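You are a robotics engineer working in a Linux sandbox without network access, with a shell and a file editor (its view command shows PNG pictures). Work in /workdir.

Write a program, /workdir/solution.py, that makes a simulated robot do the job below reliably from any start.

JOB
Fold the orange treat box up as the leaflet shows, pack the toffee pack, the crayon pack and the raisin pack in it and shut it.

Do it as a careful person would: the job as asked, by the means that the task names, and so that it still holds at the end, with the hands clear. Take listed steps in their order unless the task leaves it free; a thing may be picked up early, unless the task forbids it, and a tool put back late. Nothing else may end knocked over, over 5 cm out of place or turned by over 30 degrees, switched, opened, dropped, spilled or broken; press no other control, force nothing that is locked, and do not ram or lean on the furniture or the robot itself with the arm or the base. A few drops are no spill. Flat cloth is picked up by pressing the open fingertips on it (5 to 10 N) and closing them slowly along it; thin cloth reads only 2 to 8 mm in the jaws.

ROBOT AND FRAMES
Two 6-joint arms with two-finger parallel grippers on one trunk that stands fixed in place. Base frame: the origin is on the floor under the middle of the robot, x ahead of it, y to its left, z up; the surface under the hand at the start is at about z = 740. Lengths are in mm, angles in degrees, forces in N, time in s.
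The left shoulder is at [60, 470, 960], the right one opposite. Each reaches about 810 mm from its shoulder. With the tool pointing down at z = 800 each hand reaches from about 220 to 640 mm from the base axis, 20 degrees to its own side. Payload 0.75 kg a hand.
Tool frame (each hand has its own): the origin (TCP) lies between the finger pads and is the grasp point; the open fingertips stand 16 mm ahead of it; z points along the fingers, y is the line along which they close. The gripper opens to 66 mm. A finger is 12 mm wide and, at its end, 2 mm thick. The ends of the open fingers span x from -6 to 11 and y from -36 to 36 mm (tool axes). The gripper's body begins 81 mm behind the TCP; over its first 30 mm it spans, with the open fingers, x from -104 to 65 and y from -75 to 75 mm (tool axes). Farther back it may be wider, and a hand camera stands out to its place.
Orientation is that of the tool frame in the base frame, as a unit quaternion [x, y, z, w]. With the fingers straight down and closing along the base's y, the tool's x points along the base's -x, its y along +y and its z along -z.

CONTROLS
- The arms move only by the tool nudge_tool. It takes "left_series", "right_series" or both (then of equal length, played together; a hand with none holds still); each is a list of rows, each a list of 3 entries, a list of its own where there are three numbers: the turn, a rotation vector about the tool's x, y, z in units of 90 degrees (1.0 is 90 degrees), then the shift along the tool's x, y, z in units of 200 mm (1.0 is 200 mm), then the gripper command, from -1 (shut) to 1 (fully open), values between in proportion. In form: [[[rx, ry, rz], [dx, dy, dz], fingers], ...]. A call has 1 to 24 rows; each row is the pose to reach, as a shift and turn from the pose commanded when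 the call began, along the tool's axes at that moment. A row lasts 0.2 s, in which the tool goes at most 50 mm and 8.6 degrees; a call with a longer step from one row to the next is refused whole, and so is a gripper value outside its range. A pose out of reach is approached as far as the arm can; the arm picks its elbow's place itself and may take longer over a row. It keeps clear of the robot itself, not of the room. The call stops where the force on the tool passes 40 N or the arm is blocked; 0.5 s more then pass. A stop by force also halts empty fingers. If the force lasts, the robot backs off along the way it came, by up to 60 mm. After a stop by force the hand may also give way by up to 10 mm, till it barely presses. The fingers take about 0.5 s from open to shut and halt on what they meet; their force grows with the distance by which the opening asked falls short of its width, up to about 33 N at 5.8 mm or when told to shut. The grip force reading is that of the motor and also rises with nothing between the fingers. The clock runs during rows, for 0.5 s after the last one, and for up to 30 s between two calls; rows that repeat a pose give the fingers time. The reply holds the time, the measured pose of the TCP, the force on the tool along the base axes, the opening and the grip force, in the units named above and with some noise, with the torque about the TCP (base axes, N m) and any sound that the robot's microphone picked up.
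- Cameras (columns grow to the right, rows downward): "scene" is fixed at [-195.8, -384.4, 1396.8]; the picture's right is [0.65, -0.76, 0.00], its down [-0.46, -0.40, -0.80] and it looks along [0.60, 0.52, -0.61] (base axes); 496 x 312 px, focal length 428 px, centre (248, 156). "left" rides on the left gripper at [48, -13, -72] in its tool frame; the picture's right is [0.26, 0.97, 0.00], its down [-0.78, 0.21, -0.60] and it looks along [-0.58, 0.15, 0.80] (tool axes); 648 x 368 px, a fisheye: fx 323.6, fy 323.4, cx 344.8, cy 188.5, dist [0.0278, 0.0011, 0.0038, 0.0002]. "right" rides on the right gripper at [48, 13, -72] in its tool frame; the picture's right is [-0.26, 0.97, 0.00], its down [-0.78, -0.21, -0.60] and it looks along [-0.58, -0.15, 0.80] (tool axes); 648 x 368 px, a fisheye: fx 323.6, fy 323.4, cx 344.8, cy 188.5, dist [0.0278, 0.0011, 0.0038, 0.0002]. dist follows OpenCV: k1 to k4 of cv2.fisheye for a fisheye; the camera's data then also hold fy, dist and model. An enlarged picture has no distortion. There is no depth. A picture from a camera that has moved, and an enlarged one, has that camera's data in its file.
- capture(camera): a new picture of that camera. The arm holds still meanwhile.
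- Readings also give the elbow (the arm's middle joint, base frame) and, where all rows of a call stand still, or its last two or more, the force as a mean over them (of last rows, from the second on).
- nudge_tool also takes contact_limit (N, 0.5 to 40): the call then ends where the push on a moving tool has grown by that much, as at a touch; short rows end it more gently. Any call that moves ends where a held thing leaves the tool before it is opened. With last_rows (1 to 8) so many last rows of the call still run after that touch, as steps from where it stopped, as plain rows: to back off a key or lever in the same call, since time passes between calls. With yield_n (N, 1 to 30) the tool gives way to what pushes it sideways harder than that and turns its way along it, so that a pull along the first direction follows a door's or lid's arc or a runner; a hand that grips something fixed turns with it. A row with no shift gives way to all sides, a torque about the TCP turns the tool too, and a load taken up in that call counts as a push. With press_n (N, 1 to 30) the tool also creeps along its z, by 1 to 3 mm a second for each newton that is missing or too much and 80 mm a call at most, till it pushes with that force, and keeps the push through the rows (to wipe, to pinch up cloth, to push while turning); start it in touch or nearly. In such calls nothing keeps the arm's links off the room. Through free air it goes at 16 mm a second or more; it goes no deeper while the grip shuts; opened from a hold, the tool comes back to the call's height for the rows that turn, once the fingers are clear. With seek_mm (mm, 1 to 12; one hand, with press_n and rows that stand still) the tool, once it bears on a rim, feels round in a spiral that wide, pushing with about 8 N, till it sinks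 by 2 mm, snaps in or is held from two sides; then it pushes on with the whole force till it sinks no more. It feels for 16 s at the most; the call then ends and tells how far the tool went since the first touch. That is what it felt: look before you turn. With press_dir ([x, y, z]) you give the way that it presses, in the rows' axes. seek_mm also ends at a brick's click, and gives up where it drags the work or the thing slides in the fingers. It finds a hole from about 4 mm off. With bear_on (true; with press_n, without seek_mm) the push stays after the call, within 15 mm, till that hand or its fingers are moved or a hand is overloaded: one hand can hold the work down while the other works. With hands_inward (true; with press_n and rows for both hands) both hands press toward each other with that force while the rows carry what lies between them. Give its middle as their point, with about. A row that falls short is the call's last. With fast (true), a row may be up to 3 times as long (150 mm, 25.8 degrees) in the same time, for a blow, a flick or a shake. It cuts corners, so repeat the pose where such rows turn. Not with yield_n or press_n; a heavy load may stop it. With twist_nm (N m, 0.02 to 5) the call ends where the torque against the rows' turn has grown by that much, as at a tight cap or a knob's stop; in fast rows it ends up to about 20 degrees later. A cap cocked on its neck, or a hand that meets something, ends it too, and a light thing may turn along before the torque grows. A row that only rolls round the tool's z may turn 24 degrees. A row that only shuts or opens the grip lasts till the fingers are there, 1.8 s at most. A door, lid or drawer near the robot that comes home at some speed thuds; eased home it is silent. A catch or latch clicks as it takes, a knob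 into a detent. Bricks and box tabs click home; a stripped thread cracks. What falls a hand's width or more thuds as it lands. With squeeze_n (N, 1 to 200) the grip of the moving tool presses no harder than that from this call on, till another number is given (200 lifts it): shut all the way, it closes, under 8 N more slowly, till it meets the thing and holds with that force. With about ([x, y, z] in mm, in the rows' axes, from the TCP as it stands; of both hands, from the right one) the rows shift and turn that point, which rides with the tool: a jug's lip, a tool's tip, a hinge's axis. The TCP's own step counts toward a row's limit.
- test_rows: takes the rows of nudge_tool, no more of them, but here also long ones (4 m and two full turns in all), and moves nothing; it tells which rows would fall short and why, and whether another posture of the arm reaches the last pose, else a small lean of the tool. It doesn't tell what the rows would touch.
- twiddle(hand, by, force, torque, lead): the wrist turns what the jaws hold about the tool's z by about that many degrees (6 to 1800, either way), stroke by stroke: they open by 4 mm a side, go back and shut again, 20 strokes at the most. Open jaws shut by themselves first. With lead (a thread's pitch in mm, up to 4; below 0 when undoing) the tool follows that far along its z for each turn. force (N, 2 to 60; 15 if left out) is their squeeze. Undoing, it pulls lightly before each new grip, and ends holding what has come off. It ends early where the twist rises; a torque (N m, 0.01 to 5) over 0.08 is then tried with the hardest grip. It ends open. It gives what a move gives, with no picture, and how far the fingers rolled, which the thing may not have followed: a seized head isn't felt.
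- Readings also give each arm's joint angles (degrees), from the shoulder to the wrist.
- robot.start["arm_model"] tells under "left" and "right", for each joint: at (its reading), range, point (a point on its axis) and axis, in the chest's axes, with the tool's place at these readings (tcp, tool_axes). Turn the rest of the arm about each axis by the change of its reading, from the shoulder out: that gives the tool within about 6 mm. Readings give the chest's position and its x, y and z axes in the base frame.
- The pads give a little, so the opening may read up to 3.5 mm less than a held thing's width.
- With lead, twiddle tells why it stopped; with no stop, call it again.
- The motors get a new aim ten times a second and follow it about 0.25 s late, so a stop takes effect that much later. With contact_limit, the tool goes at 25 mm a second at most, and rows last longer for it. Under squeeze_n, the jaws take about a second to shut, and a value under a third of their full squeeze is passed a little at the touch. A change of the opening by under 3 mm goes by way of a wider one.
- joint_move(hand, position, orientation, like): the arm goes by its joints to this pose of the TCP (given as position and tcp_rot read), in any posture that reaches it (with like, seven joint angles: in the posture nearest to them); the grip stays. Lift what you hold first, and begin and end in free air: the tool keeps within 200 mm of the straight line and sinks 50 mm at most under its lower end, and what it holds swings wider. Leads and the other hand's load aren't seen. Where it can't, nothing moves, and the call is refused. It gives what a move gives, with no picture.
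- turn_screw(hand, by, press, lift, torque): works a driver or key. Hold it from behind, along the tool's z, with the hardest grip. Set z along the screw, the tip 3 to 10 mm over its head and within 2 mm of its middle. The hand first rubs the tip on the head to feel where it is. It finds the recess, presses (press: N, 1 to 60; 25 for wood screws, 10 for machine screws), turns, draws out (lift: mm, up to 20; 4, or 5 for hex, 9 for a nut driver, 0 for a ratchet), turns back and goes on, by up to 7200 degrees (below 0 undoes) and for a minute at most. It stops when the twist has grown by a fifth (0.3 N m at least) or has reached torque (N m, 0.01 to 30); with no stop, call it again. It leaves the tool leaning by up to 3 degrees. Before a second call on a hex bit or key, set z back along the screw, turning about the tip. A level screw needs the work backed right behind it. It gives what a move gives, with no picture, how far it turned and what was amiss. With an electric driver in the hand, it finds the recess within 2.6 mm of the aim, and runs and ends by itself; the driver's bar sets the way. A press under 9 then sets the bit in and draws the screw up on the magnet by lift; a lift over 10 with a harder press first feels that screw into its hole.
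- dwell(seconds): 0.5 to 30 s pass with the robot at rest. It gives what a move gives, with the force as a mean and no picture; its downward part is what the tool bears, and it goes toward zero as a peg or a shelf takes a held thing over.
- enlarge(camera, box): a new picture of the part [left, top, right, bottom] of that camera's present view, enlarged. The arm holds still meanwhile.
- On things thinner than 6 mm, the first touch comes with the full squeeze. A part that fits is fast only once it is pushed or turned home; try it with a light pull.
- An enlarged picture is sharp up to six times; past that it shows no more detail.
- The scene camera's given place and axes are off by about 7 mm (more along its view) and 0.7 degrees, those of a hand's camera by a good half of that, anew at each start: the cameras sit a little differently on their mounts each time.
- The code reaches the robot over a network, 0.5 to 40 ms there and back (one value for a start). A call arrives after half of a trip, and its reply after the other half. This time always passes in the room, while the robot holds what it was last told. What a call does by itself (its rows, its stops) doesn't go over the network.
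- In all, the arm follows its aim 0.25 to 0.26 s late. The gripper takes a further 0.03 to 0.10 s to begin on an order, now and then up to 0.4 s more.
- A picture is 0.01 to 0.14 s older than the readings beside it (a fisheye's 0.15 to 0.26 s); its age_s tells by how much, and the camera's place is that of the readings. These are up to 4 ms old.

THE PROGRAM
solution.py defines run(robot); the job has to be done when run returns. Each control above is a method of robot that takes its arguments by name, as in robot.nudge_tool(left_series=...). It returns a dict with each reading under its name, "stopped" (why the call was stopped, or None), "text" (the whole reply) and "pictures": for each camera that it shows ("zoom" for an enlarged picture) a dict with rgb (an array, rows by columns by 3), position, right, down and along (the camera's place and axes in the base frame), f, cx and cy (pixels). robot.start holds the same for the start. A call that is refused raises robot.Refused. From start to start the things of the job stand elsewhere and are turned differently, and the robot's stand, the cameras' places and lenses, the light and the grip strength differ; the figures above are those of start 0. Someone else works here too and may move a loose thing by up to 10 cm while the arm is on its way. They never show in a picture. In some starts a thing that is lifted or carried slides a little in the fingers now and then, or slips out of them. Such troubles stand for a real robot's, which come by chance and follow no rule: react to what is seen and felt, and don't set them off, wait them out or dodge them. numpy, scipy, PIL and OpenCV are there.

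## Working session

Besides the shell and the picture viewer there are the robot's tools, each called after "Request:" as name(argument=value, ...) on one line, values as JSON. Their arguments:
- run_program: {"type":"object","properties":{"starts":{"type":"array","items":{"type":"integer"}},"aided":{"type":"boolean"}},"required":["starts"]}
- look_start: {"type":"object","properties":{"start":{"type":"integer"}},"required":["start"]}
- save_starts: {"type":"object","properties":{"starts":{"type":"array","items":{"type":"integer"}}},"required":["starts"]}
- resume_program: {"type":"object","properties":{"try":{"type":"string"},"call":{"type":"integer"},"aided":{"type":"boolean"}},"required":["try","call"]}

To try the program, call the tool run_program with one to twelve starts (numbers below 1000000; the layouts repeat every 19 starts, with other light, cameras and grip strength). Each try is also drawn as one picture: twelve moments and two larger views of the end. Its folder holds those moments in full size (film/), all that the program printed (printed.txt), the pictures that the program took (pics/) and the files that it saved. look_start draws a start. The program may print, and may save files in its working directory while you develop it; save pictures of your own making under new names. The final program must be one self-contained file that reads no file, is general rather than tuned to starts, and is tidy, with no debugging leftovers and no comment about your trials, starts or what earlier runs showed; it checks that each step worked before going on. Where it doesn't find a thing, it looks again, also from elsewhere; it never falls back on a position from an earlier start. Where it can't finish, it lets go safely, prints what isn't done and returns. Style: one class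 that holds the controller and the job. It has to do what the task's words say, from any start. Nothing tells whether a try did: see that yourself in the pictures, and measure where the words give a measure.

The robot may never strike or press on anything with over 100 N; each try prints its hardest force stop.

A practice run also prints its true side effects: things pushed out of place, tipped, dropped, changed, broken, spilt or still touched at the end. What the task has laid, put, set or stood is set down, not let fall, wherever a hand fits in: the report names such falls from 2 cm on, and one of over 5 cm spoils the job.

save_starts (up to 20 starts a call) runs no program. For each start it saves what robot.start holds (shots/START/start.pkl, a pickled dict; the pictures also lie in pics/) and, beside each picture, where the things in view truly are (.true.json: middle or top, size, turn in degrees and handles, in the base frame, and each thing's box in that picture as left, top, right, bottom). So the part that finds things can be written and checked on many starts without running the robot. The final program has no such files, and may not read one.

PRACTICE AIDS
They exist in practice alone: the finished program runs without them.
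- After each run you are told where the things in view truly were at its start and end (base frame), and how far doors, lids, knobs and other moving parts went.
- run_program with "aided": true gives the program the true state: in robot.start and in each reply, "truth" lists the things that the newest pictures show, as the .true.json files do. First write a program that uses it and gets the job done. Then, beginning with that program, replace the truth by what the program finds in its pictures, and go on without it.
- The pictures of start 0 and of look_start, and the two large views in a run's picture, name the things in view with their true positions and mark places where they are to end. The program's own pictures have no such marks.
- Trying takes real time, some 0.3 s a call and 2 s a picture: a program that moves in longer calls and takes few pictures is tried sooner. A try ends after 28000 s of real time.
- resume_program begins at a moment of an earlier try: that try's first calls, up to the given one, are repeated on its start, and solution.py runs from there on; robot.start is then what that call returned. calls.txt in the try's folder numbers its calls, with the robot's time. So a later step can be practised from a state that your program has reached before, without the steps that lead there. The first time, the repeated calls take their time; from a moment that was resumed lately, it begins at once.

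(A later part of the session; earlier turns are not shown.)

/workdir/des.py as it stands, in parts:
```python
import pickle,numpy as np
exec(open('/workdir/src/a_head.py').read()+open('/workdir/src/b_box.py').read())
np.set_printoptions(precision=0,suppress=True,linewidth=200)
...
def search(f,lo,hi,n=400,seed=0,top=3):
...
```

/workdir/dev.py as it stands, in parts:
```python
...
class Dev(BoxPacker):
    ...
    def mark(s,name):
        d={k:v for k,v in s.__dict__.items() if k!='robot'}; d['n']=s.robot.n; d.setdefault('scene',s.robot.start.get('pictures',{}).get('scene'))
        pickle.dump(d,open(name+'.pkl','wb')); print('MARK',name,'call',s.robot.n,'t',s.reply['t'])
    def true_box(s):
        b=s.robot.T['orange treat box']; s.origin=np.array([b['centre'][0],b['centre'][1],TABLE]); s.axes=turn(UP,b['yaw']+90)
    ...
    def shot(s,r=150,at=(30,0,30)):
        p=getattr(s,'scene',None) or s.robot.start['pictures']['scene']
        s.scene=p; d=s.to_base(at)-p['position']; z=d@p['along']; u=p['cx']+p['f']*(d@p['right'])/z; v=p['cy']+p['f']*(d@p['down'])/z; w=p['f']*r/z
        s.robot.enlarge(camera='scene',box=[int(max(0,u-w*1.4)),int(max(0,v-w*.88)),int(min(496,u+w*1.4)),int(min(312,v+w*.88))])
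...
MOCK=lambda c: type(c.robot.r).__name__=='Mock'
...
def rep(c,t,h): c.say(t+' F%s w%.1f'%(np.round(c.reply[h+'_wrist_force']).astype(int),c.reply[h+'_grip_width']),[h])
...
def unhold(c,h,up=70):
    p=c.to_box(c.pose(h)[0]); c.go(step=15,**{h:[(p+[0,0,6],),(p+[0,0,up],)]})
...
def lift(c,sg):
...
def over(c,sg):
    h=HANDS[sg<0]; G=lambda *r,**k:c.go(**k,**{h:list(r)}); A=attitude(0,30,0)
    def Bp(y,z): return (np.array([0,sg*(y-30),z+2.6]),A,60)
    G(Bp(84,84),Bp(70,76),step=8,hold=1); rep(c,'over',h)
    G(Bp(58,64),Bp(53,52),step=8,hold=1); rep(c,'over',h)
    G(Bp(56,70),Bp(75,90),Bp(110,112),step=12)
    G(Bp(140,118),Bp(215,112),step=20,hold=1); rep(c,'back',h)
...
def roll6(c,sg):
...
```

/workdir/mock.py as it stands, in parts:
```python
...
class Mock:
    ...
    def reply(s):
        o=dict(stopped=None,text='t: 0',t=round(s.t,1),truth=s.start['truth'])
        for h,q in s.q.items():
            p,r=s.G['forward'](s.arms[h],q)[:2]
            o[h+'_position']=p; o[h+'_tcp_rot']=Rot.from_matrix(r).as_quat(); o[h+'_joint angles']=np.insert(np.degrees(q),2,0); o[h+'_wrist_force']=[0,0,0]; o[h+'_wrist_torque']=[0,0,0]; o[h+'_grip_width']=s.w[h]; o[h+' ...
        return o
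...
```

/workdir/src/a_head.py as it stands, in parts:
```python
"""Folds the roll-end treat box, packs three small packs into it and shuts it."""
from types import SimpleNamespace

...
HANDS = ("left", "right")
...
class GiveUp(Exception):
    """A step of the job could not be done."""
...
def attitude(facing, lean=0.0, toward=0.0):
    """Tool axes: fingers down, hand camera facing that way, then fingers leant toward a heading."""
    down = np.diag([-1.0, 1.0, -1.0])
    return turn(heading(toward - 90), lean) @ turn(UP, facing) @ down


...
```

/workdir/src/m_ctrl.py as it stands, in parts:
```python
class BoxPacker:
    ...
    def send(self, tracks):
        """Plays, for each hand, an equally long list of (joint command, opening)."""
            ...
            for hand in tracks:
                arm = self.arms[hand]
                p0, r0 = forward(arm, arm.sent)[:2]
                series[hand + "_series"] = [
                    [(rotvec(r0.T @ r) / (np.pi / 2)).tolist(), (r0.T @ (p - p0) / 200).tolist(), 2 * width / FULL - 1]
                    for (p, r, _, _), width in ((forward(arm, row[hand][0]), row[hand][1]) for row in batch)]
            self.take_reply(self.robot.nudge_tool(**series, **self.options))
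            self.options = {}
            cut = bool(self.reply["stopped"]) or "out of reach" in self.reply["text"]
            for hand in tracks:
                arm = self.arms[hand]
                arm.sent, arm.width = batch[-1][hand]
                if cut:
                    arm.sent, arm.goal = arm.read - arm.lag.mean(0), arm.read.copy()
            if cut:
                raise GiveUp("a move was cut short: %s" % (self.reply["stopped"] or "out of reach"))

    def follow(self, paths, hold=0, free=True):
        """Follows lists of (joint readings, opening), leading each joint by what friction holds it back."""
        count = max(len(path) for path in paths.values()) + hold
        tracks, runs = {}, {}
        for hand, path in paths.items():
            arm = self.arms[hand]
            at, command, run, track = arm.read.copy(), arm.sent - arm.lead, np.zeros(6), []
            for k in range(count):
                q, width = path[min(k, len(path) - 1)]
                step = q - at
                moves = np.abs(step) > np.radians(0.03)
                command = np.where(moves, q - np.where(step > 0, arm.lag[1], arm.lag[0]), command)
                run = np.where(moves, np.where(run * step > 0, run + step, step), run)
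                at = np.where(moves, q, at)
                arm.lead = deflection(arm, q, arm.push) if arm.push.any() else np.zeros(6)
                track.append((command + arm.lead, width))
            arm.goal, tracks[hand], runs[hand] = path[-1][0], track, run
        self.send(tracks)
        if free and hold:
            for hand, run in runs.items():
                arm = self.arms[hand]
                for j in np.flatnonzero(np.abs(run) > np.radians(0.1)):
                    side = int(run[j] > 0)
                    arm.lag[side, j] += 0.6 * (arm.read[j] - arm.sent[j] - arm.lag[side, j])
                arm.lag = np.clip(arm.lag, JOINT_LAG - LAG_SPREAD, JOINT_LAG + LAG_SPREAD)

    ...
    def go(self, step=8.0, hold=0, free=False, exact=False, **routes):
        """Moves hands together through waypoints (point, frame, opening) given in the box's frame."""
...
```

Request:
run_program(starts=[5], aided=true)

```text
start 5: the program ran to its end; ended at 238 s after 126 calls; force stops 0; side effects: treat box left side is still touched; treat box right front ear is still touched; treat box right back ear is still touched; picture: runs/043_start5/film.png
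truly, at the start (base frame, mm): orange treat box middle [399.0, 89.0, 741.0], turned -88.0 degrees; toffee pack middle [337.0, -168.0, 749.0], turned -99.0 degrees; orange treat box inside top [403.0, 89.0, 743.0], turned -88.0 degrees; crayon pack middle [540.0, -110.0, 748.0], turned -93.0 degrees; raisin pack middle [519.0, -186.0, 749.0], turned -90.0 degrees; orange treat box back wall middle [475.0, 91.0, 741.0], turned to -0.0 degrees (shut 90.0, open 0.0); orange treat box front wall middle [323.0, 86.0, 741.0], turned to 0.0 degrees (shut 90.0, open 0.0); orange treat box left outer wall middle [395.0, 197.0, 741.0], turned to -0.0 degrees (shut 90.0, open 0.0); orange treat box left back ear middle [470.0, 193.0, 741.0], turned to 0.0 degrees (shut 90.0, open 0.0); orange treat box left front ear middle [321.0, 188.0, 741.0], turned to -0.0 degrees (shut 90.0, open 0.0); orange treat box left wall top middle [394.0, 224.0, 741.0], turned to -0.0 degrees (shut 90.0, open 0.0); orange treat box right outer wall middle [403.0, -19.0, 741.0], turned to -0.0 degrees (shut 90.0, open 0.0); orange treat box left inner wall middle [393.0, 251.0, 741.0], turned to 0.0 degrees (shut 90.0, open 0.0); orange treat box right back ear middle [477.0, -11.0, 741.0], turned to 0.0 degrees (shut 90.0, open 0.0); orange treat box right front ear middle [328.0, -16.0, 741.0], turned to -0.0 degrees (shut 90.0, open 0.0); orange treat box lid middle [549.0, 94.0, 741.0], turned to -0.0 degrees (shut 90.0, open 0.0)
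truly, at the end (base frame, mm): orange treat box middle [378.0, 93.0, 741.0], turned -87.0 degrees; toffee pack middle [337.0, -168.0, 749.0], turned -99.0 degrees; orange treat box inside top [382.0, 93.0, 743.0], turned -87.0 degrees; crayon pack middle [540.0, -110.0, 748.0], turned -93.0 degrees; raisin pack middle [519.0, -186.0, 749.0], turned -90.0 degrees; orange treat box left wall top middle [371.0, 228.0, 741.0], turned to 1.3 degrees (shut 90.0, open 0.0); orange treat box left outer wall middle [372.0, 201.0, 741.0], turned to -0.1 degrees (shut 90.0, open 0.0); orange treat box right front ear middle [352.0, 4.0, 764.0], turned to 69.6 degrees (shut 90.0, open 0.0); orange treat box right back ear middle [415.0, 7.0, 767.0], turned to 70.4 degrees (shut 90.0, open 0.0); orange treat box left inner wall middle [370.0, 255.0, 742.0], turned to 0.6 degrees (shut 90.0, open 0.0); orange treat box left front ear middle [345.0, 175.0, 764.0], turned to 80.6 degrees (shut 90.0, open 0.0); orange treat box right outer wall middle [383.0, -15.0, 741.0], turned to 0.0 degrees (shut 90.0, open 0.0); orange treat box left back ear middle [406.0, 177.0, 767.0], turned to 83.4 degrees (shut 90.0, open 0.0); orange treat box right wall top middle [384.0, -43.0, 742.0], turned to 1.2 degrees (shut 90.0, open 0.0); orange treat box right lid wing middle [445.0, 6.0, 841.0], turned to -0.1 degrees (shut 90.0, open 0.0); orange treat box right inner wall middle [385.0, -70.0, 742.0], turned to 0.0 degrees (shut 90.0, open 0.0)
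truly, parts that move: orange treat box back wall turns from 90 (shut) to 0 (open) degrees: -0 at the start, -0 to 82.6 on the way, 76.2 at the end; orange treat box front wall turns from 90 (shut) to 0 (open) degrees: 0 at the start, 0 to 146.3 on the way, 80.8 at the end; orange treat box left outer wall turns from 90 (shut) to 0 (open) degrees: -0 at the start, -0.8 to 0.8 on the way, -0.1 at the end; orange treat box left back ear turns from 90 (shut) to 0 (open) degrees: 0 at the start, -37.7 to 161.8 on the way, 83.4 at the end; orange treat box left front ear turns from 90 (shut) to 0 (open) degrees: -0 at the start, -37 to 157.5 on the way, 80.6 at the end; orange treat box left wall top turns from 90 (shut) to 0 (open) degrees: -0 at the start, -0 to 1.3 on the way, 1.3 at the end; orange treat box right outer wall turns from 90 (shut) to 0 (open) degrees: -0 at the start, -0.2 to 1.3 on the way, 0 at the end; orange treat box left inner wall turns from 90 (shut) to 0 (open) degrees: 0 at the start, 0 to 0.6 on the way, 0.6 at the end
1.7 -0.6  3.8] box[ 5. -3.  1.] -1 t0 F=80 B=81 rfe=-13 rbe=-12 LID~81
MARK walls call 66 t 139.5
73 ear 90 F[-2  2  2] w0.0 L[-21.   85.3  17. ] e[-0.1  1.1 -1.1] box[0. 0. 2.] -1 t0 F=88 lfe=87 rfe=-13 rbe=-12 B~81
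74 ear 140 F[-2  3  2] w0.0 L[-26.2  58.9  15.9] e[ 2.   0.5 -0.8] box[0. 0. 2.] -1 t0 F=82 lfe=136 rfe=-13 rbe=-12 B~81
75 ear 160 F[ 4 -1 -3] w0.0 L[-35.   52.   14.5] e[ 1.2  0.7 -1.5] box[0. 0. 1.] 0 t0 F=80 lfe=158 rfe=-13 rbe=-12 B~81
77 off F[-1  0 -2] w0.0 L[-27.6 132.1 115.9] e[ 0.8 -0.  -0.9] box[0. 0. 1.] 0 t0 lfe=81 rfe=-13 rbe=-12 B~81 F~81 LID~81
84 ear 90 F[-3  3  2] w0.0 L[22.4 83.3 20.1] e[ 0.6 -0.4  0.5] box[0. 0. 2.] 0 t0 lfe=81 rfe=-13 lbe=90 rbe=-12 B~91 F~81 LID~91
85 ear 140 F[-3  3  2] w0.0 L[28.8 58.  18.9] e[-0.7 -0.   1. ] box[0. 0. 2.] 0 t0 B=83 lfe=81 rfe=-13 lbe=144 rbe=-12 F~81 LID~82
86 ear 160 F[-4  2  2] w0.0 L[37.4 50.5 17.2] e[-0.6 -0.4  1.2] box[0. 0. 2.] 0 t0 B=77 lfe=81 rfe=-13 lbe=162 rbe=-12 F~81 LID~77
88 off F[-1  0 -1] w0.0 L[ 30.  131.1 121.6] e[ 1.  -0.5  3.6] box[0. 0. 2.] 0 t0 lfe=81 rfe=-13 lbe=84 rbe=-12 B~77 F~81 LID~77
MARK lears call 88 t 177.1
102 ear 90 F[-3 -5  0] w0.0 R[-22.8 -88.7  16.6] e[-1.3 -2.7 -2.5] box[-1.  1.  2.] -0 t0 F=93 lfe=81 rfe=77 lbe=83 rbe=-12 B~77
103 ear 140 F[-2 -4  1] w0.0 R[-27.3 -60.6  16.5] e[ 0.8 -1.6 -1.2] box[-1.  1.  2.] -0 t0 F=82 lfe=81 rfe=135 lbe=83 rbe=-12 B~77
104 ear 160 F[2 0 0] w0.0 R[-35.3 -54.4  13.2] e[ 1.  -3.1 -2.8] box[-1.  1.  2.] -0 t0 F=81 lfe=81 rfe=155 lbe=83 rbe=-12 B~77
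106 off F[-1  0 -2] w0.0 R[ -28.5 -129.7  118.1] e[-0.6  0.4  0.3] box[-1.  1.  2.] -0 t0 lfe=81 rfe=80 lbe=83 B~77 F~81 LID~77
113 ear 90 F[-2 -5  0] w0.0 R[ 25.7 -88.1  21.9] e[ 2.2 -2.6 -0.3] box[0. 1. 2.] -0 t0 lfe=81 rfe=80 lbe=83 rbe=86 B~93 F~81 LID~92
114 ear 140 F[-3 -5  2] w0.0 R[ 31.4 -59.5  18.5] e[ 0.1 -1.8 -1.1] box[0. 1. 1.] -0 t0 B=80 lfe=81 rfe=80 lbe=83 rbe=138 F~81 LID~80
115 ear 160 F[-4 -5  2] w0.0 R[ 37.4 -51.2  15.4] e[-1.9 -0.3 -1.7] box[0. 1. 1.] -0 t0 B=76 lfe=81 rfe=80 lbe=83 rbe=158 F~81 LID~76
117 off F[-1 -2 -3] w0.0 R[  28.9 -131.7  119.1] e[-2.   0.7 -0.7] box[0. 1. 2.] -0 t0 B=76 lfe=81 rfe=80 lbe=83 rbe=81 F~81 LID~76
MARK ears call 117 t 222.6
124 on ears F[-3 -2  3] w41.6 R[  0.1 -67.4  49. ] e[ 0.1  0.6 -0. ] box[0. 1. 2.] -0 t0 lfe=81 rfe=80 lbe=83 rbe=81 B~76 F~81 LID~76
125 pressed F[-2 -1 22] w11.5 R[ -1.9 -73.5  35.7] e[-1.9 -5.5 -2.3] box[0. 1. 1.] -0 t0 lfe=81 rfe=70 lbe=83 rbe=70 B~84 F~93 LID~83
MARK pressed call 125 t 238.0
```

```bash
cd /workdir
cat > ex/e24.py <<'E'
def run(robot):
    c=Dev(robot,state='/workdir/runs/043_start5/pressed.pkl')
    unhold(c,'left',60); c.go(step=30,left=[((0,150,110),)])
    lift(c,1); c.mark('up'); over(c,1); c.mark('over'); roll6(c,1); c.shot(110,(0,40,30))
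E
./b ex/e24.py && python3 mock.py 5 | grep -E "GAP|ROOM|mock|Err|Give"
```

```text
mock ok t=47 calls=28 pics=1
```

Request:
resume_program(try="043_start5", call=125, aided=true)

```text
start 5: the program ran to its end; ended at 289 s after 30 calls; force stops 0; side effects: treat box right front ear is still touched; treat box right back ear is still touched; picture: runs/044_start5/film.png
truly, at the start (base frame, mm): orange treat box middle [399.0, 89.0, 741.0], turned -88.0 degrees; toffee pack middle [337.0, -168.0, 749.0], turned -99.0 degrees; orange treat box inside top [403.0, 89.0, 743.0], turned -88.0 degrees; crayon pack middle [540.0, -110.0, 748.0], turned -93.0 degrees; raisin pack middle [519.0, -186.0, 749.0], turned -90.0 degrees; orange treat box back wall middle [475.0, 91.0, 741.0], turned to -0.0 degrees (shut 90.0, open 0.0); orange treat box front wall middle [323.0, 86.0, 741.0], turned to 0.0 degrees (shut 90.0, open 0.0); orange treat box left outer wall middle [395.0, 197.0, 741.0], turned to -0.0 degrees (shut 90.0, open 0.0); orange treat box left back ear middle [470.0, 193.0, 741.0], turned to 0.0 degrees (shut 90.0, open 0.0); orange treat box left front ear middle [321.0, 188.0, 741.0], turned to -0.0 degrees (shut 90.0, open 0.0); orange treat box left wall top middle [394.0, 224.0, 741.0], turned to -0.0 degrees (shut 90.0, open 0.0); orange treat box right outer wall middle [403.0, -19.0, 741.0], turned to -0.0 degrees (shut 90.0, open 0.0); orange treat box left inner wall middle [393.0, 251.0, 741.0], turned to 0.0 degrees (shut 90.0, open 0.0); orange treat box right back ear middle [477.0, -11.0, 741.0], turned to 0.0 degrees (shut 90.0, open 0.0); orange treat box right front ear middle [328.0, -16.0, 741.0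], turned to -0.0 degrees (shut 90.0, open 0.0); orange treat box lid middle [549.0, 94.0, 741.0], turned to -0.0 degrees (shut 90.0, open 0.0)
truly, at the end (base frame, mm): orange treat box middle [379.0, 93.0, 744.0], turned -87.0 degrees; toffee pack middle [337.0, -168.0, 749.0], turned -99.0 degrees; orange treat box inside top [383.0, 93.0, 745.0], turned -87.0 degrees; crayon pack middle [540.0, -110.0, 748.0], turned -93.0 degrees; raisin pack middle [519.0, -186.0, 749.0], turned -90.0 degrees; orange treat box left front ear middle [346.0, 175.0, 768.0], turned to 80.7 degrees (shut 90.0, open 0.0); orange treat box left back ear middle [406.0, 176.0, 771.0], turned to 83.4 degrees (shut 90.0, open 0.0); orange treat box right front ear middle [353.0, 4.0, 763.0], turned to 70.6 degrees (shut 90.0, open 0.0); orange treat box right back ear middle [415.0, 7.0, 766.0], turned to 70.7 degrees (shut 90.0, open 0.0); orange treat box left outer wall middle [374.0, 201.0, 746.0], turned to -0.9 degrees (shut 90.0, open 0.0); orange treat box right outer wall middle [384.0, -15.0, 741.0], turned to 1.6 degrees (shut 90.0, open 0.0); orange treat box left wall top middle [372.0, 229.0, 748.0], turned to 19.4 degrees (shut 90.0, open 0.0); orange treat box right wall top middle [385.0, -43.0, 742.0], turned to 1.2 degrees (shut 90.0, open 0.0); orange treat box right lid wing middle [444.0, 4.0, 841.0], turned to -0.1 degrees (shut 90.0, open 0.0); orange treat box left inner wall middle [371.0, 254.0, 757.0], turned to 0.6 degrees (shut 90.0, open 0.0); orange treat box right inner wall middle [386.0, -70.0, 742.0], turned to 0.0 degrees (shut 90.0, open 0.0)
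truly, parts that move: orange treat box back wall turns from 90 (shut) to 0 (open) degrees: -0 at the start, -0 to 84.3 on the way, 84.3 at the end; orange treat box front wall turns from 90 (shut) to 0 (open) degrees: 0 at the start, 0 to 146.3 on the way, 92.5 at the end; orange treat box left outer wall turns from 90 (shut) to 0 (open) degrees: -0 at the start, -0.9 to 2.7 on the way, -0.9 at the end; orange treat box left back ear turns from 90 (shut) to 0 (open) degrees: 0 at the start, -37.7 to 161.8 on the way, 83.4 at the end; orange treat box left front ear turns from 90 (shut) to 0 (open) degrees: -0 at the start, -37 to 157.5 on the way, 80.7 at the end; orange treat box left wall top turns from 90 (shut) to 0 (open) degrees: -0 at the start, -0 to 30.9 on the way, 19.4 at the end; orange treat box right outer wall turns from 90 (shut) to 0 (open) degrees: -0 at the start, -0.2 to 3 on the way, 1.6 at the end; orange treat box left inner wall turns from 90 (shut) to 0 (open) degrees: 0 at the start, 0 to 15 on the way, 0.6 at the end
134 down F[-6  4  8] w60.2 L[  0.7 166.5   7.3] e[ 0.7 -1.6  0.7] box[0. 1. 2.] -0 t0 lfe=80 rfe=71 rbe=71 B~84 F~93 LID~83
135 touch F[-10  14  15] w61.4 L[  3.1 159.6   6.7] e[3.1 9.4 0.1] box[0. 1. 2.] -0 t0 lfe=80 rfe=71 lbe=83 rbe=71 B~84 F~93 LID~83
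136 lift 12 F[ 0  9 -1] w61.1 L[  2.6 158.3  18. ] e[ 2.6  8.9 -0.9] box[0. 1. 2.] -0 t0 lfe=80 rfe=71 lbe=83 rbe=71 lt=7 li=7 B~84 F~93 LID~84
137 lift 30 F[ 1  4 -1] w60.2 L[  2.1 142.6  51.7] e[2.1 3.3 1.6] box[0. 1. 2.] -0 t1 lfe=80 rfe=71 lbe=83 rbe=72 lo=3 lt=31 li=15 B~84 F~93 LID~83
138 lift 60 F[-1  3  1] w59.8 L[  0.5 104.3  89.2] e[ 0.5  0.8 -0.1] box[0. 1. 6.] -0 t3 lfe=81 rfe=72 lbe=83 rbe=72 lt=19 ro=3 B~84 F~92 LID~83
139 lift 90 F[-1  4  0] w59.8 L[  0.9  55.5 103. ] e[ 0.9  2.2 -0.6] box[0. 1. 5.] -0 t2 F=92 lfe=81 rfe=72 lbe=83 rbe=72 ro=3 B~84
MARK up call 139 t 264.1
140 over F[-2  4  1] w59.8 L[ 1.8 41.9 78.1] e[ 1.8  1.9 -0.5] box[0. 1. 5.] -0 t2 F=92 lfe=81 rfe=72 lbe=83 rbe=72 B~84
141 over F[-2  4  1] w59.8 L[ 1.6 23.5 54.9] e[1.6 0.5 0.3] box[0. 1. 4.] -0 t2 F=92 B=84 lfe=81 rfe=72 lbe=83 rbe=72
143 back F[ 2 -3 -2] w59.8 L[ -0.6 184.  117.2] e[-0.6 -1.   2.6] box[0. 1. 4.] -0 t2 F=92 B=84 rfe=71 rbe=72
MARK over call 143 t 272.1
146 over F[-1  2  1] w56.0 L[-5.8 72.2 53.9] e[-5.8 -3.8 -4.7] box[0. 1. 3.] -0 t1 lfe=81 rfe=71 lbe=83 rbe=71 lt=19 B~84 F~92 LID~84
147 roll F[0 2 2] w58.9 L[-2.9 80.4 36.3] e[-2.9  5.9 -8.3] box[0. 1. 3.] -0 t1 lfe=81 rfe=71 lbe=83 rbe=71 lt=19 B~84 F~92 LID~84
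148 roll F[0 0 1] w55.0 L[ 0.8 83.2 28.2] e[ 0.8  8.7 -6.4] box[0. 1. 3.] -0 t1 lfe=81 rfe=71 lbe=83 rbe=71 lt=19 B~84 F~92 LID~84
MARK half call 148 t 282.0
149 roll F[-2  4  2] w40.0 L[ 0.6 83.4 22.4] e[ 0.6 13.4 -9.2] box[0. 1. 3.] -0 t1 lfe=81 rfe=71 lbe=83 rbe=71 lt=19 B~85 F~92 LID~84
150 roll F[ 1 -1  1] w28.2 L[-3.7 76.3 19.4] e[-3.7  4.3 -5.2] box[0. 1. 3.] -0 t1 F=92 lfe=81 rfe=71 lbe=83 rbe=71 lt=19 B~85 LID~84
151 roll F[ 2 -3 -3] w19.8 L[-3.9 78.7 17.5] e[-3.9  2.7 -3.1] box[0. 1. 3.] -0 t1 lfe=82 rfe=71 lbe=83 rbe=71 lt=19 B~85 F~93 LID~84
152 roll F[ 1 -4 -3] w13.1 L[-3.3 82.1 16. ] e[-3.3  2.6 -3.6] box[0. 1. 3.] -0 t1 lfe=83 rfe=71 lbe=83 rbe=71 lt=19 B~85 F~93 LID~84
153 squeezed F[-2  0  0] w1.9 L[-2.6 81.1 16.7] e[-2.6  1.1 -2.9] box[1. 1. 4.] -0 t2 lfe=90 rfe=71 lbe=83 rbe=71 lt=19 B~85 F~92 LID~84
MARK squeezed call 153 t 287.3
154 let go F[ 0  0 -2] w40.0 L[ 0.7 78.2 20.7] e[ 0.7 -1.8  1.1] box[1. 1. 4.] -0 t2 lfe=81 rfe=71 lbe=83 rbe=71 lt=19 B~85 F~92 LID~84
```

```bash
cd /workdir && grep -E "down|touch|lift|over|back" runs/040_start5/printed.txt | cut -c1-190; grep -E "touch|lift" runs/039_start5/printed.txt runs/036_start5/printed.txt | cut -c1-210
```

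```text
133 down F[-2 -3  2] w59.8 R[   0.2 -168.9    6.1] e[ 0.2 -0.7 -0.5] box[0. 0. 1.] -0 t0 lfe=78 rfe=78 lbe=83 rbe=80 li=16 B~74 F~78 LID~75
134 touch F[ -5 -11   7] w60.8 R[   1.6 -157.1    5.4] e[ 1.6 -7.  -1.2] box[0. 0. 2.] -0 t0 lfe=78 rfe=78 lbe=83 rbe=80 li=16 B~74 F~78 LID~75
135 lift 12 F[ 0 -6 -2] w60.8 R[   2.8 -156.4   16.2] e[ 2.8 -7.  -2.6] box[0. 1. 2.] -0 t0 lfe=78 rfe=78 lbe=83 rbe=80 li=16 ro=3 rt=3 B~74 F~78 LID~75
136 lift 30 F[-2 -4 -2] w60.5 R[   3.  -145.5   48.8] e[ 3.  -6.2 -1.3] box[0. 1. 1.] -0 t0 lfe=78 rfe=78 lbe=83 rbe=80 li=16 ro=12 rt=14 ri=13 B~74 F~78 LID~75
137 lift 60 F[-2 -6  1] w60.2 R[   2.4 -108.1   88.3] e[ 2.4 -4.5 -1. ] box[0. 1. 2.] -0 t0 lfe=78 rfe=78 lbe=83 rbe=80 li=16 ro=36 rt=27 ri=13 B~74 F~78 LID~75
138 lift 90 F[-2 -6  2] w60.2 R[  1.7 -56.  104.5] e[ 1.7 -2.6  0.9] box[0. 1. 1.] -0 t0 lfe=78 rfe=83 lbe=83 rbe=82 li=16 ro=69 rt=27 ri=12 B~73 F~76 LID~74
139 over F[-2 -6  2] w60.2 R[  2.2 -41.8  77.5] e[ 2.2 -1.8 -1.1] box[0. 1. 1.] -0 t0 lfe=78 rfe=78 lbe=83 rbe=80 li=16 ro=51 rt=78 ri=12 B~73 F~76
140 over F[-3 -5  6] w59.8 R[  2.1 -21.4  61.5] e[2.1 1.6 6.9] box[0. 1. 1.] -0 t0 F=74 B=73 lfe=78 rfe=93 lbe=83 rbe=96 li=16 rt=87 ri=13
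142 back F[ 2  4 -1] w59.8 R[   0.  -184.6  117.4] e[0.  0.4 2.8] box[0. 1. 2.] -0 t0 F=74 B=73 lfe=78 lbe=83 li=16 rt=44 LID~74
MARK over call 142 t 250.4
runs/039_start5/printed.txt:106 touch F[-4 10  7] w60.8 L[  0.8 157.3   6.4] e[ 0.8  7.  -1.1] box[0. 0. 2.] 0 t0 lfe=78 rfe=-6 lbe=83 li=16 B~74 F~78
runs/039_start5/printed.txt:107 lift 30 F[ 1  1 -2] w60.2 L[  0.4 142.1  48.2] e[0.4 2.6 1.7] box[0. 0. 5.] 0 t2 lfe=78 rfe=-6 lbe=83 lo=8 lt=8 li=30 B~74 F~78 LID~75
runs/039_start5/printed.txt:108 lift 60 F[-1  4  1] w60.2 L[  0.5 107.   84.4] e[ 0.5  3.8 -0.9] box[0. 0. 8.] 0 t4 lfe=78 rfe=-6 lbe=83 lo=25 lt=14 li=41 ro=3 B~74 F~78 LID~75
runs/039_start5/printed.txt:109 lift 90 F[-2  6  1] w60.2 L[ 0.5 55.2 98.4] e[ 0.5  2.5 -1.1] box[0. 0. 4.] 0 t1 lfe=83 rfe=-6 lbe=83 lo=71 lt=9 li=33 B~74 F~76 LID~75
runs/036_start5/printed.txt:98 touch F[-5 10  6] w60.8 L[  1.3 157.6   6.2] e[ 1.3  7.3 -1.4] box[0. 0. 2.] -1 t0 lfe=78 rfe=-6 lbe=83 li=15 B~66 F~72
runs/036_start5/printed.txt:99 lift 30 F[-1  2 -1] w60.2 L[  1.1 140.9  45.1] e[ 1.1  1.4 -1.4] box[0. 0. 3.] -1 t1 lfe=78 rfe=-6 lbe=83 lo=9 lt=9 li=32 B~66 F~73 LID~66
runs/036_start5/printed.txt:100 lift 60 F[-2  5  1] w60.2 L[  1.  105.2  83.4] e[ 1.   2.  -1.9] box[0. 0. 7.] -1 t3 lfe=78 rfe=-6 lbe=83 lo=27 lt=14 li=42 B~65 F~72 LID~66
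runs/036_start5/printed.txt:101 lift 90 F[-1  4  1] w60.2 L[ 1.2 55.3 97.6] e[ 1.2  2.6 -1.9] box[0. 0. 3.] -1 t1 lfe=82 rfe=-6 lbe=83 lo=71 lt=9 li=33 B~66 F~72 LID~66
```

```bash
cd /workdir && cat >> dev.py <<'E'
def lift2(c,sg):
    h=HANDS[sg<0]; G=lambda *r,**k:c.go(**k,**{h:list(r)}); w=60; A=attitude(0,30,0)
    B=lambda y,z:(np.array([0,sg*(y-w/2),z+2.6]),A,w)
    G(B(200,60),B(200,6),step=20,exact=True); G(B(181,6),step=4,hold=1); rep(c,'touch',h)
    def E(a,over,below): a=np.radians(a); return B(83.2+105*np.cos(a)-over,1.5+105*np.sin(a)-below)
    for lo,hi in ((12,30),(33,60),(63,90)):
        G(*[E(a,np.interp(a,(12,40,90),(7,10,2)),np.interp(a,(12,40,90),(15,15,22))) for a in range(lo,hi+1,3)],step=12,hold=1); rep(c,'lift %d'%hi,h)
E
cat > ex/e25.py <<'E'
def run(robot):
    c=Dev(robot,state='/workdir/runs/044_start5/over.pkl')
    c.go(step=3,hold=1,right=[((1.5,-48,38),)]); rep(c,'inward','right')
    lift2(c,1); c.mark('up'); over(c,1); c.mark('over'); roll6(c,1); c.shot(110,(0,40,30))
E
./b ex/e25.py && python3 mock.py 5 | grep -E "GAP|ROOM|mock|Err|Give"
```

```text
mock ok t=38 calls=24 pics=1
```

Request:
resume_program(try="044_start5", call=143, aided=true)

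```text
start 5: the program crashed; ended at 310 s after 21 calls; force stops 0; side effects: treat box left side is still touched; treat box right front ear is still touched; treat box right back ear is still touched; picture: runs/045_start5/film.png
truly, at the start (base frame, mm): orange treat box middle [399.0, 89.0, 741.0], turned -88.0 degrees; toffee pack middle [337.0, -168.0, 749.0], turned -99.0 degrees; orange treat box inside top [403.0, 89.0, 743.0], turned -88.0 degrees; crayon pack middle [540.0, -110.0, 748.0], turned -93.0 degrees; raisin pack middle [519.0, -186.0, 749.0], turned -90.0 degrees; orange treat box back wall middle [475.0, 91.0, 741.0], turned to -0.0 degrees (shut 90.0, open 0.0); orange treat box front wall middle [323.0, 86.0, 741.0], turned to 0.0 degrees (shut 90.0, open 0.0); orange treat box left outer wall middle [395.0, 197.0, 741.0], turned to -0.0 degrees (shut 90.0, open 0.0); orange treat box left back ear middle [470.0, 193.0, 741.0], turned to 0.0 degrees (shut 90.0, open 0.0); orange treat box left front ear middle [321.0, 188.0, 741.0], turned to -0.0 degrees (shut 90.0, open 0.0); orange treat box left wall top middle [394.0, 224.0, 741.0], turned to -0.0 degrees (shut 90.0, open 0.0); orange treat box right outer wall middle [403.0, -19.0, 741.0], turned to -0.0 degrees (shut 90.0, open 0.0); orange treat box left inner wall middle [393.0, 251.0, 741.0], turned to 0.0 degrees (shut 90.0, open 0.0); orange treat box right back ear middle [477.0, -11.0, 741.0], turned to 0.0 degrees (shut 90.0, open 0.0); orange treat box right front ear middle [328.0, -16.0, 741.0], turned to -0.0 degrees (shut 90.0, open 0.0); orange treat box lid middle [549.0, 94.0, 741.0], turned to -0.0 degrees (shut 90.0, open 0.0)
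truly, at the end (base frame, mm): orange treat box middle [386.0, 101.0, 742.0], turned -89.0 degrees; toffee pack middle [337.0, -168.0, 749.0], turned -99.0 degrees; orange treat box inside top [390.0, 101.0, 743.0], turned -89.0 degrees; crayon pack middle [540.0, -110.0, 748.0], turned -93.0 degrees; raisin pack middle [519.0, -186.0, 749.0], turned -90.0 degrees; orange treat box left outer wall middle [384.0, 187.0, 766.0], turned to 83.8 degrees (shut 90.0, open 0.0); orange treat box left front ear middle [355.0, 181.0, 764.0], turned to 89.0 degrees (shut 90.0, open 0.0); orange treat box left wall top middle [384.0, 188.0, 794.0], turned to 26.3 degrees (shut 90.0, open 0.0); orange treat box right front ear middle [358.0, 18.0, 764.0], turned to 83.9 degrees (shut 90.0, open 0.0); orange treat box right back ear middle [420.0, 19.0, 767.0], turned to 83.1 degrees (shut 90.0, open 0.0); orange treat box left back ear middle [417.0, 182.0, 767.0], turned to 88.2 degrees (shut 90.0, open 0.0); orange treat box left inner wall middle [385.0, 177.0, 818.0], turned to 4.1 degrees (shut 90.0, open 0.0); orange treat box right outer wall middle [388.0, -7.0, 741.0], turned to 0.1 degrees (shut 90.0, open 0.0); orange treat box right wall top middle [389.0, -35.0, 742.0], turned to 1.1 degrees (shut 90.0, open 0.0); orange treat box right lid wing middle [453.0, 13.0, 841.0], turned to -0.1 degrees (shut 90.0, open 0.0); orange treat box front wall middle [335.0, 100.0, 766.0], turned to 90.6 degrees (shut 90.0, open 0.0)
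truly, parts that move: orange treat box back wall turns from 90 (shut) to 0 (open) degrees: -0 at the start, -0 to 84.8 on the way, 84.8 at the end; orange treat box front wall turns from 90 (shut) to 0 (open) degrees: 0 at the start, 0 to 92.9 on the way, 90.6 at the end; orange treat box left outer wall turns from 90 (shut) to 0 (open) degrees: -0 at the start, -0.9 to 90.5 on the way, 83.8 at the end; orange treat box left back ear turns from 90 (shut) to 0 (open) degrees: 0 at the start, 0 to 90.3 on the way, 88.2 at the end; orange treat box left front ear turns from 90 (shut) to 0 (open) degrees: -0 at the start, -0 to 90.4 on the way, 89 at the end; orange treat box left wall top turns from 90 (shut) to 0 (open) degrees: -0 at the start, -0 to 70 on the way, 26.3 at the end; orange treat box right outer wall turns from 90 (shut) to 0 (open) degrees: -0 at the start, -0 to 5.4 on the way, 0.1 at the end; orange treat box left inner wall turns from 90 (shut) to 0 (open) degrees: 0 at the start, 0 to 21.3 on the way, 4.1 at the end
] box[ 7. 13.  3.] -2 t1 F=92 lfe=89 rfe=79 rbe=78 lo=83 lt=54 li=9 B~84
154 over F[-1  5  3] w60.2 L[ 2.8 23.  57. ] e[ 2.8 -0.   2.4] box[ 7. 13.  1.] -2 t0 F=93 B=85 rfe=78 rbe=78 lo=90 lt=70 li=21
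156 back F[ 2 -3 -1] w59.8 L[ -0.4 185.6 115.8] e[-0.4  0.6  1.2] box[ 7. 13.  2.] -2 t0 F=93 B=85 rfe=78 rbe=78 lt=34 li=7
MARK over call 156 t 296.1
159 over F[-2  4  2] w56.0 L[-4.8 70.6 55.3] e[-4.8 -5.4 -3.3] box[ 7. 13.  1.] -1 t0 F=93 lfe=90 rfe=78 lbe=89 rbe=77 lo=89 lt=35 li=5 B~85 LID~84
160 roll F[-1  4  2] w58.9 L[-3.4 79.5 38. ] e[-3.4  5.  -6.6] box[ 8. 13.  1.] -2 t0 F=93 lfe=90 rfe=78 lbe=87 rbe=77 lo=77 lt=34 li=5 B~85 LID~84
161 roll F[0 0 2] w55.0 L[-1.8 87.1 26.1] e[-1.8 12.6 -8.5] box[ 8. 13.  1.] -2 t0 F=93 lfe=90 rfe=78 lbe=86 rbe=77 lo=69 lt=34 li=5 B~85 LID~84
MARK half call 161 t 306.0
162 roll F[-3  4  2] w40.3 L[ 1.  81.2 23.8] e[ 1.  11.2 -7.8] box[ 8. 13.  1.] -2 t0 F=93 lfe=90 rfe=78 lbe=89 rbe=77 lo=85 lt=34 li=5 B~85 LID~84
163 roll F[0 6 6] w29.1 L[ 1.8 82.7 19.8] e[ 1.8 10.7 -4.8] box[ 8. 13.  1.] -2 t0 F=93 lfe=90 rfe=79 lbe=90 rbe=78 lo=90 lt=34 li=5 B~85 LID~84
   ! 164 stopped in row 2 (left hand): the held thing left the tool; the commanded pose is now the measured one
Traceback (most recent call last):
  File "solution.py", line 645, in run
    lift2(c,1); c.mark('up'); over(c,1); c.mark('over'); roll6(c,1); c.shot(110,(0,40,30))
                                                         ~~~~~^^^^^
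  File "solution.py", line 625, in roll6
    G(S(66,18,86),step=6,hold=1); rep(c,'roll',h)
    ~^^^^^^^^^^^^^^^^^^^^^^^^^^^
  File "solution.py", line 615, in <lambda>
    h=HANDS[sg<0]; G=lambda *r,**k:c.go(**k,**{h:list(r)})
                                   ~~~~^^^^^^^^^^^^^^^^^^^
  File "solution.py", line 361, in go
    self.follow(paths, hold=max(hold, int(exact)), free=free or exact)
    ~~~~~~~~~~~^^^^^^^^^^^^^^^^^^^^^^^^^^^^^^^^^^^^^^^^^^^^^^^^^^^^^^^
  File "solution.py", line 280, in follow
    self.send(tracks)
    ~~~~~~~~~^^^^^^^^
  File "solution.py", line 261, in send
    raise GiveUp("a move was cut short: %s" % (self.reply["stopped"] or "out of reach"))
<run_path>.GiveUp: a move was cut short: stopped in row 2 (left hand): the held thing left the tool; the commanded pose is now the measured one
```

```bash
cd /workdir && grep -E "inward|touch|lift" runs/045_start5/printed.txt | cut -c1-190
cat > ex/e25.py <<'E'
def run(robot):
    c=Dev(robot,state='/workdir/runs/045_start5/over.pkl')
    if not MOCK(c): c.true_box()
    roll6(c,1); c.shot(110,(0,40,30))
E
./b ex/e25.py && python3 mock.py 5 | grep -E "GAP|ROOM|mock|Err|Give"
```

```text
144 inward F[ -4 -11  24] w9.6 R[  3.8 -58.1  35. ] e[  2.3 -10.1  -3. ] box[ 5. 15.  1.] -0 t0 F=93 B=84 rfe=72 rbe=72
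149 touch F[-3 20  8] w62.4 L[  6.  168.9   7. ] e[ 6.  17.9 -1.6] box[ 7. 13.  1.] -2 t0 lfe=81 rfe=76 lbe=83 rbe=76 lt=15 B~85 F~93 LID~84
150 lift 30 F[ 0  2 -2] w60.2 L[  1.6 136.1  42.6] e[1.6 0.9 1. ] box[ 7. 13.  2.] -1 t0 lfe=81 rfe=78 lbe=83 rbe=78 lo=8 lt=48 li=12 B~84 F~92 LID~84
151 lift 60 F[-2  6  0] w60.2 L[ 1.4 99.8 77. ] e[ 1.4  0.9 -0.3] box[ 7. 13.  8.] -2 t4 lfe=84 rfe=82 lbe=83 rbe=81 lo=27 lt=63 li=12 ro=5 B~83 F~91 LID~83
152 lift 90 F[-2  5  2] w60.2 L[ 1.2 51.8 88. ] e[1.2 0.6 0.9] box[ 8. 13.  6.] -2 t3 lfe=89 rfe=81 rbe=80 lo=72 lt=55 li=9 ro=4 B~84 F~92
    lift2(c,1); c.mark('up'); over(c,1); c.mark('over'); roll6(c,1); c.shot(110,(0,40,30))
mock ok t=15 calls=11 pics=1
```

Request:
resume_program(try="045_start5", call=156, aided=true)

```text
start 5: the program crashed; ended at 309 s after 8 calls; force stops 0; side effects: treat box left side is still touched; treat box left inner is still touched; treat box right front ear is still touched; treat box right back ear is still touched; picture: runs/046_start5/film.png
truly, at the start (base frame, mm): orange treat box middle [399.0, 89.0, 741.0], turned -88.0 degrees; toffee pack middle [337.0, -168.0, 749.0], turned -99.0 degrees; orange treat box inside top [403.0, 89.0, 743.0], turned -88.0 degrees; crayon pack middle [540.0, -110.0, 748.0], turned -93.0 degrees; raisin pack middle [519.0, -186.0, 749.0], turned -90.0 degrees; orange treat box back wall middle [475.0, 91.0, 741.0], turned to -0.0 degrees (shut 90.0, open 0.0); orange treat box front wall middle [323.0, 86.0, 741.0], turned to 0.0 degrees (shut 90.0, open 0.0); orange treat box left outer wall middle [395.0, 197.0, 741.0], turned to -0.0 degrees (shut 90.0, open 0.0); orange treat box left back ear middle [470.0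, 193.0, 741.0], turned to 0.0 degrees (shut 90.0, open 0.0); orange treat box left front ear middle [321.0, 188.0, 741.0], turned to -0.0 degrees (shut 90.0, open 0.0); orange treat box left wall top middle [394.0, 224.0, 741.0], turned to -0.0 degrees (shut 90.0, open 0.0); orange treat box right outer wall middle [403.0, -19.0, 741.0], turned to -0.0 degrees (shut 90.0, open 0.0); orange treat box left inner wall middle [393.0, 251.0, 741.0], turned to 0.0 degrees (shut 90.0, open 0.0); orange treat box right back ear middle [477.0, -11.0, 741.0], turned to 0.0 degrees (shut 90.0, open 0.0); orange treat box right front ear middle [328.0, -16.0, 741.0], turned to -0.0 degrees (shut 90.0, open 0.0); orange treat box lid middle [549.0, 94.0, 741.0], turned to -0.0 degrees (shut 90.0, open 0.0)
truly, at the end (base frame, mm): orange treat box middle [384.0, 107.0, 741.0], turned -88.0 degrees; toffee pack middle [337.0, -168.0, 749.0], turned -99.0 degrees; orange treat box inside top [388.0, 107.0, 743.0], turned -88.0 degrees; crayon pack middle [540.0, -110.0, 748.0], turned -93.0 degrees; raisin pack middle [519.0, -186.0, 749.0], turned -90.0 degrees; orange treat box left inner wall middle [381.0, 177.0, 770.0], turned to 84.1 degrees (shut 90.0, open 0.0); orange treat box left outer wall middle [381.0, 191.0, 766.0], turned to 88.2 degrees (shut 90.0, open 0.0); orange treat box left wall top middle [381.0, 188.0, 791.0], turned to 78.1 degrees (shut 90.0, open 0.0); orange treat box left front ear middle [352.0, 186.0, 764.0], turned to 89.4 degrees (shut 90.0, open 0.0); orange treat box left back ear middle [413.0, 188.0, 767.0], turned to 89.1 degrees (shut 90.0, open 0.0); orange treat box right front ear middle [357.0, 21.0, 764.0], turned to 76.7 degrees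 (shut 90.0, open 0.0); orange treat box right back ear middle [419.0, 23.0, 767.0], turned to 76.1 degrees (shut 90.0, open 0.0); orange treat box right outer wall middle [387.0, -1.0, 742.0], turned to 0.4 degrees (shut 90.0, open 0.0); orange treat box right wall top middle [388.0, -29.0, 742.0], turned to 1.1 degrees (shut 90.0, open 0.0); orange treat box right lid wing middle [450.0, 19.0, 841.0], turned to -0.1 degrees (shut 90.0, open 0.0); orange treat box front wall middle [333.0, 105.0, 766.0], turned to 91.2 degrees (shut 90.0, open 0.0)
truly, parts that move: orange treat box back wall turns from 90 (shut) to 0 (open) degrees: -0 at the start, -0 to 84.8 on the way, 84.8 at the end; orange treat box front wall turns from 90 (shut) to 0 (open) degrees: 0 at the start, 0 to 92.8 on the way, 91.2 at the end; orange treat box left outer wall turns from 90 (shut) to 0 (open) degrees: -0 at the start, -0.3 to 90.2 on the way, 88.2 at the end; orange treat box left back ear turns from 90 (shut) to 0 (open) degrees: 0 at the start, 0 to 89.2 on the way, 89.1 at the end; orange treat box left front ear turns from 90 (shut) to 0 (open) degrees: -0 at the start, -0 to 89.8 on the way, 89.4 at the end; orange treat box left wall top turns from 90 (shut) to 0 (open) degrees: -0 at the start, -0 to 82.3 on the way, 78.1 at the end; orange treat box right outer wall turns from 90 (shut) to 0 (open) degrees: -0 at the start, -0 to 5.4 on the way, 0.4 at the end; orange treat box left inner wall turns from 90 (shut) to 0 (open) degrees: 0 at the start, 0 to 84.1 on the way, 84.1 at the end
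159 over F[-1  2  2] w56.3 L[-4.5 67.5 56.4] e[-4.5 -8.5 -2.2] box[0. 0. 1.] 1 t0 F=93 lfe=90 rfe=78 lbe=89 rbe=77 lo=88 lt=74 li=18 B~85 LID~84
160 roll F[-2  0  3] w58.9 L[-2.3 73.3 42.4] e[-2.3 -1.2 -2.2] box[0. 0. 1.] 1 t0 F=92 lfe=89 rfe=78 lbe=89 rbe=78 lo=86 lt=82 li=31 B~84 LID~84
161 roll F[-1 -2  3] w55.4 L[-0.1 82.5 30.3] e[-0.1  8.  -4.3] box[0. 0. 1.] 1 t0 lfe=89 rfe=78 lbe=89 rbe=78 lo=86 lt=82 li=58 B~84 F~92 LID~84
MARK half call 161 t 306.4
162 roll F[-2  2  4] w40.3 L[ 1.  78.  26.6] e[ 1.  8. -5.] box[0. 2. 1.] 1 t0 F=92 lfe=89 rfe=76 lbe=89 rbe=75 lo=87 lt=79 li=67 B~84 LID~84
163 roll F[2 1 5] w28.2 L[ 0.5 74.3 24.3] e[ 0.5  2.3 -0.3] box[0. 2. 1.] 1 t0 F=92 lfe=89 rfe=76 lbe=89 rbe=75 lo=87 lt=79 li=71 B~84 LID~84
   ! 164 stopped in row 2 (left hand): the held thing left the tool; the commanded pose is now the measured one
Traceback (most recent call last):
  File "solution.py", line 645, in run
    roll6(c,1); c.shot(110,(0,40,30))
    ~~~~~^^^^^
  File "solution.py", line 625, in roll6
    G(S(66,18,86),step=6,hold=1); rep(c,'roll',h)
    ~^^^^^^^^^^^^^^^^^^^^^^^^^^^
  File "solution.py", line 615, in <lambda>
    h=HANDS[sg<0]; G=lambda *r,**k:c.go(**k,**{h:list(r)})
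                                   ~~~~^^^^^^^^^^^^^^^^^^^
  File "solution.py", line 361, in go
    self.follow(paths, hold=max(hold, int(exact)), free=free or exact)
    ~~~~~~~~~~~^^^^^^^^^^^^^^^^^^^^^^^^^^^^^^^^^^^^^^^^^^^^^^^^^^^^^^^
  File "solution.py", line 280, in follow
    self.send(tracks)
    ~~~~~~~~~^^^^^^^^
  File "solution.py", line 261, in send
    raise GiveUp("a move was cut short: %s" % (self.reply["stopped"] or "out of reach"))
<run_path>.GiveUp: a move was cut short: stopped in row 2 (left hand): the held thing left the tool; the commanded pose is now the measured one
```

```bash
cd /workdir && python3 - <<'E'
s=open('src/m_ctrl.py').read()
old=s[s.index("            cut = bool(self.reply[\"stopped\"])"):s.index("    def follow(")]
new='''            stopped = self.reply["stopped"] or ("out of reach" if "out of reach" in self.reply["text"] else "")
            for hand in tracks:
                arm = self.arms[hand]
                arm.sent, arm.width = batch[-1][hand]
                if stopped:
                    arm.sent = arm.read.copy()
            if "left the tool" in stopped:
                done = first + int(re.search(r"row (\\d+)", stopped).group(1)) - 1
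                return self.send({hand: [row[hand] for row in rows[done:]] for hand in tracks})
            if stopped:
                for hand in tracks:
                    self.arms[hand].goal = self.arms[hand].read.copy()
                raise GiveUp("a move was cut short: " + stopped)

'''
s=s.replace(old,new)
open('src/m_ctrl.py','w').write(s)
s=open('src/a_head.py').read()
s=s.replace("from types import","import re\nfrom types import")
open('src/a_head.py','w').write(s)
s=open('dev.py').read()
s+='''
def roll7(c,sg):
    h=HANDS[sg<0]; G=lambda *r,**k:c.go(**k,**{h:list(r)}); o=HANDS[sg>0]
    def S(ya,z,yb=None):
        yb=ya+46 if yb is None else yb; return (np.array([0,sg*(ya+yb)/2,z+2.6]),attitude(0,30,0),yb-ya)
    G(S(165,100),S(165,62),step=20); G(S(135,70),S(105,80),S(76,80),step=8)
    G(S(56,68,108),S(46,54,104),step=6,hold=1); rep(c,'over',h)
    G(S(46,38,104),S(52,27,100),step=6,hold=1); rep(c,'roll',h); c.mark('half')
    G(S(58,22,88),step=6,hold=1); rep(c,'roll',h); rep(c,'other',o)
    p=S(75,19,85)[0]
    G((p,None,0),step=20,hold=4); rep(c,'squeezed',h); rep(c,'other',o); c.mark('squeezed')
    G((p,None,40),step=20,hold=3); rep(c,'let go',h)
'''
open('dev.py','w').write(s)
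E
sed -i 's/roll6/roll7/' ex/e25.py; ./b ex/e25.py && python3 mock.py 5 | grep -E "GAP|ROOM|mock|Err|Give"; grep -c . runs/046_start5/calls.txt
```

```text
mock ok t=12 calls=7 pics=1
164
```

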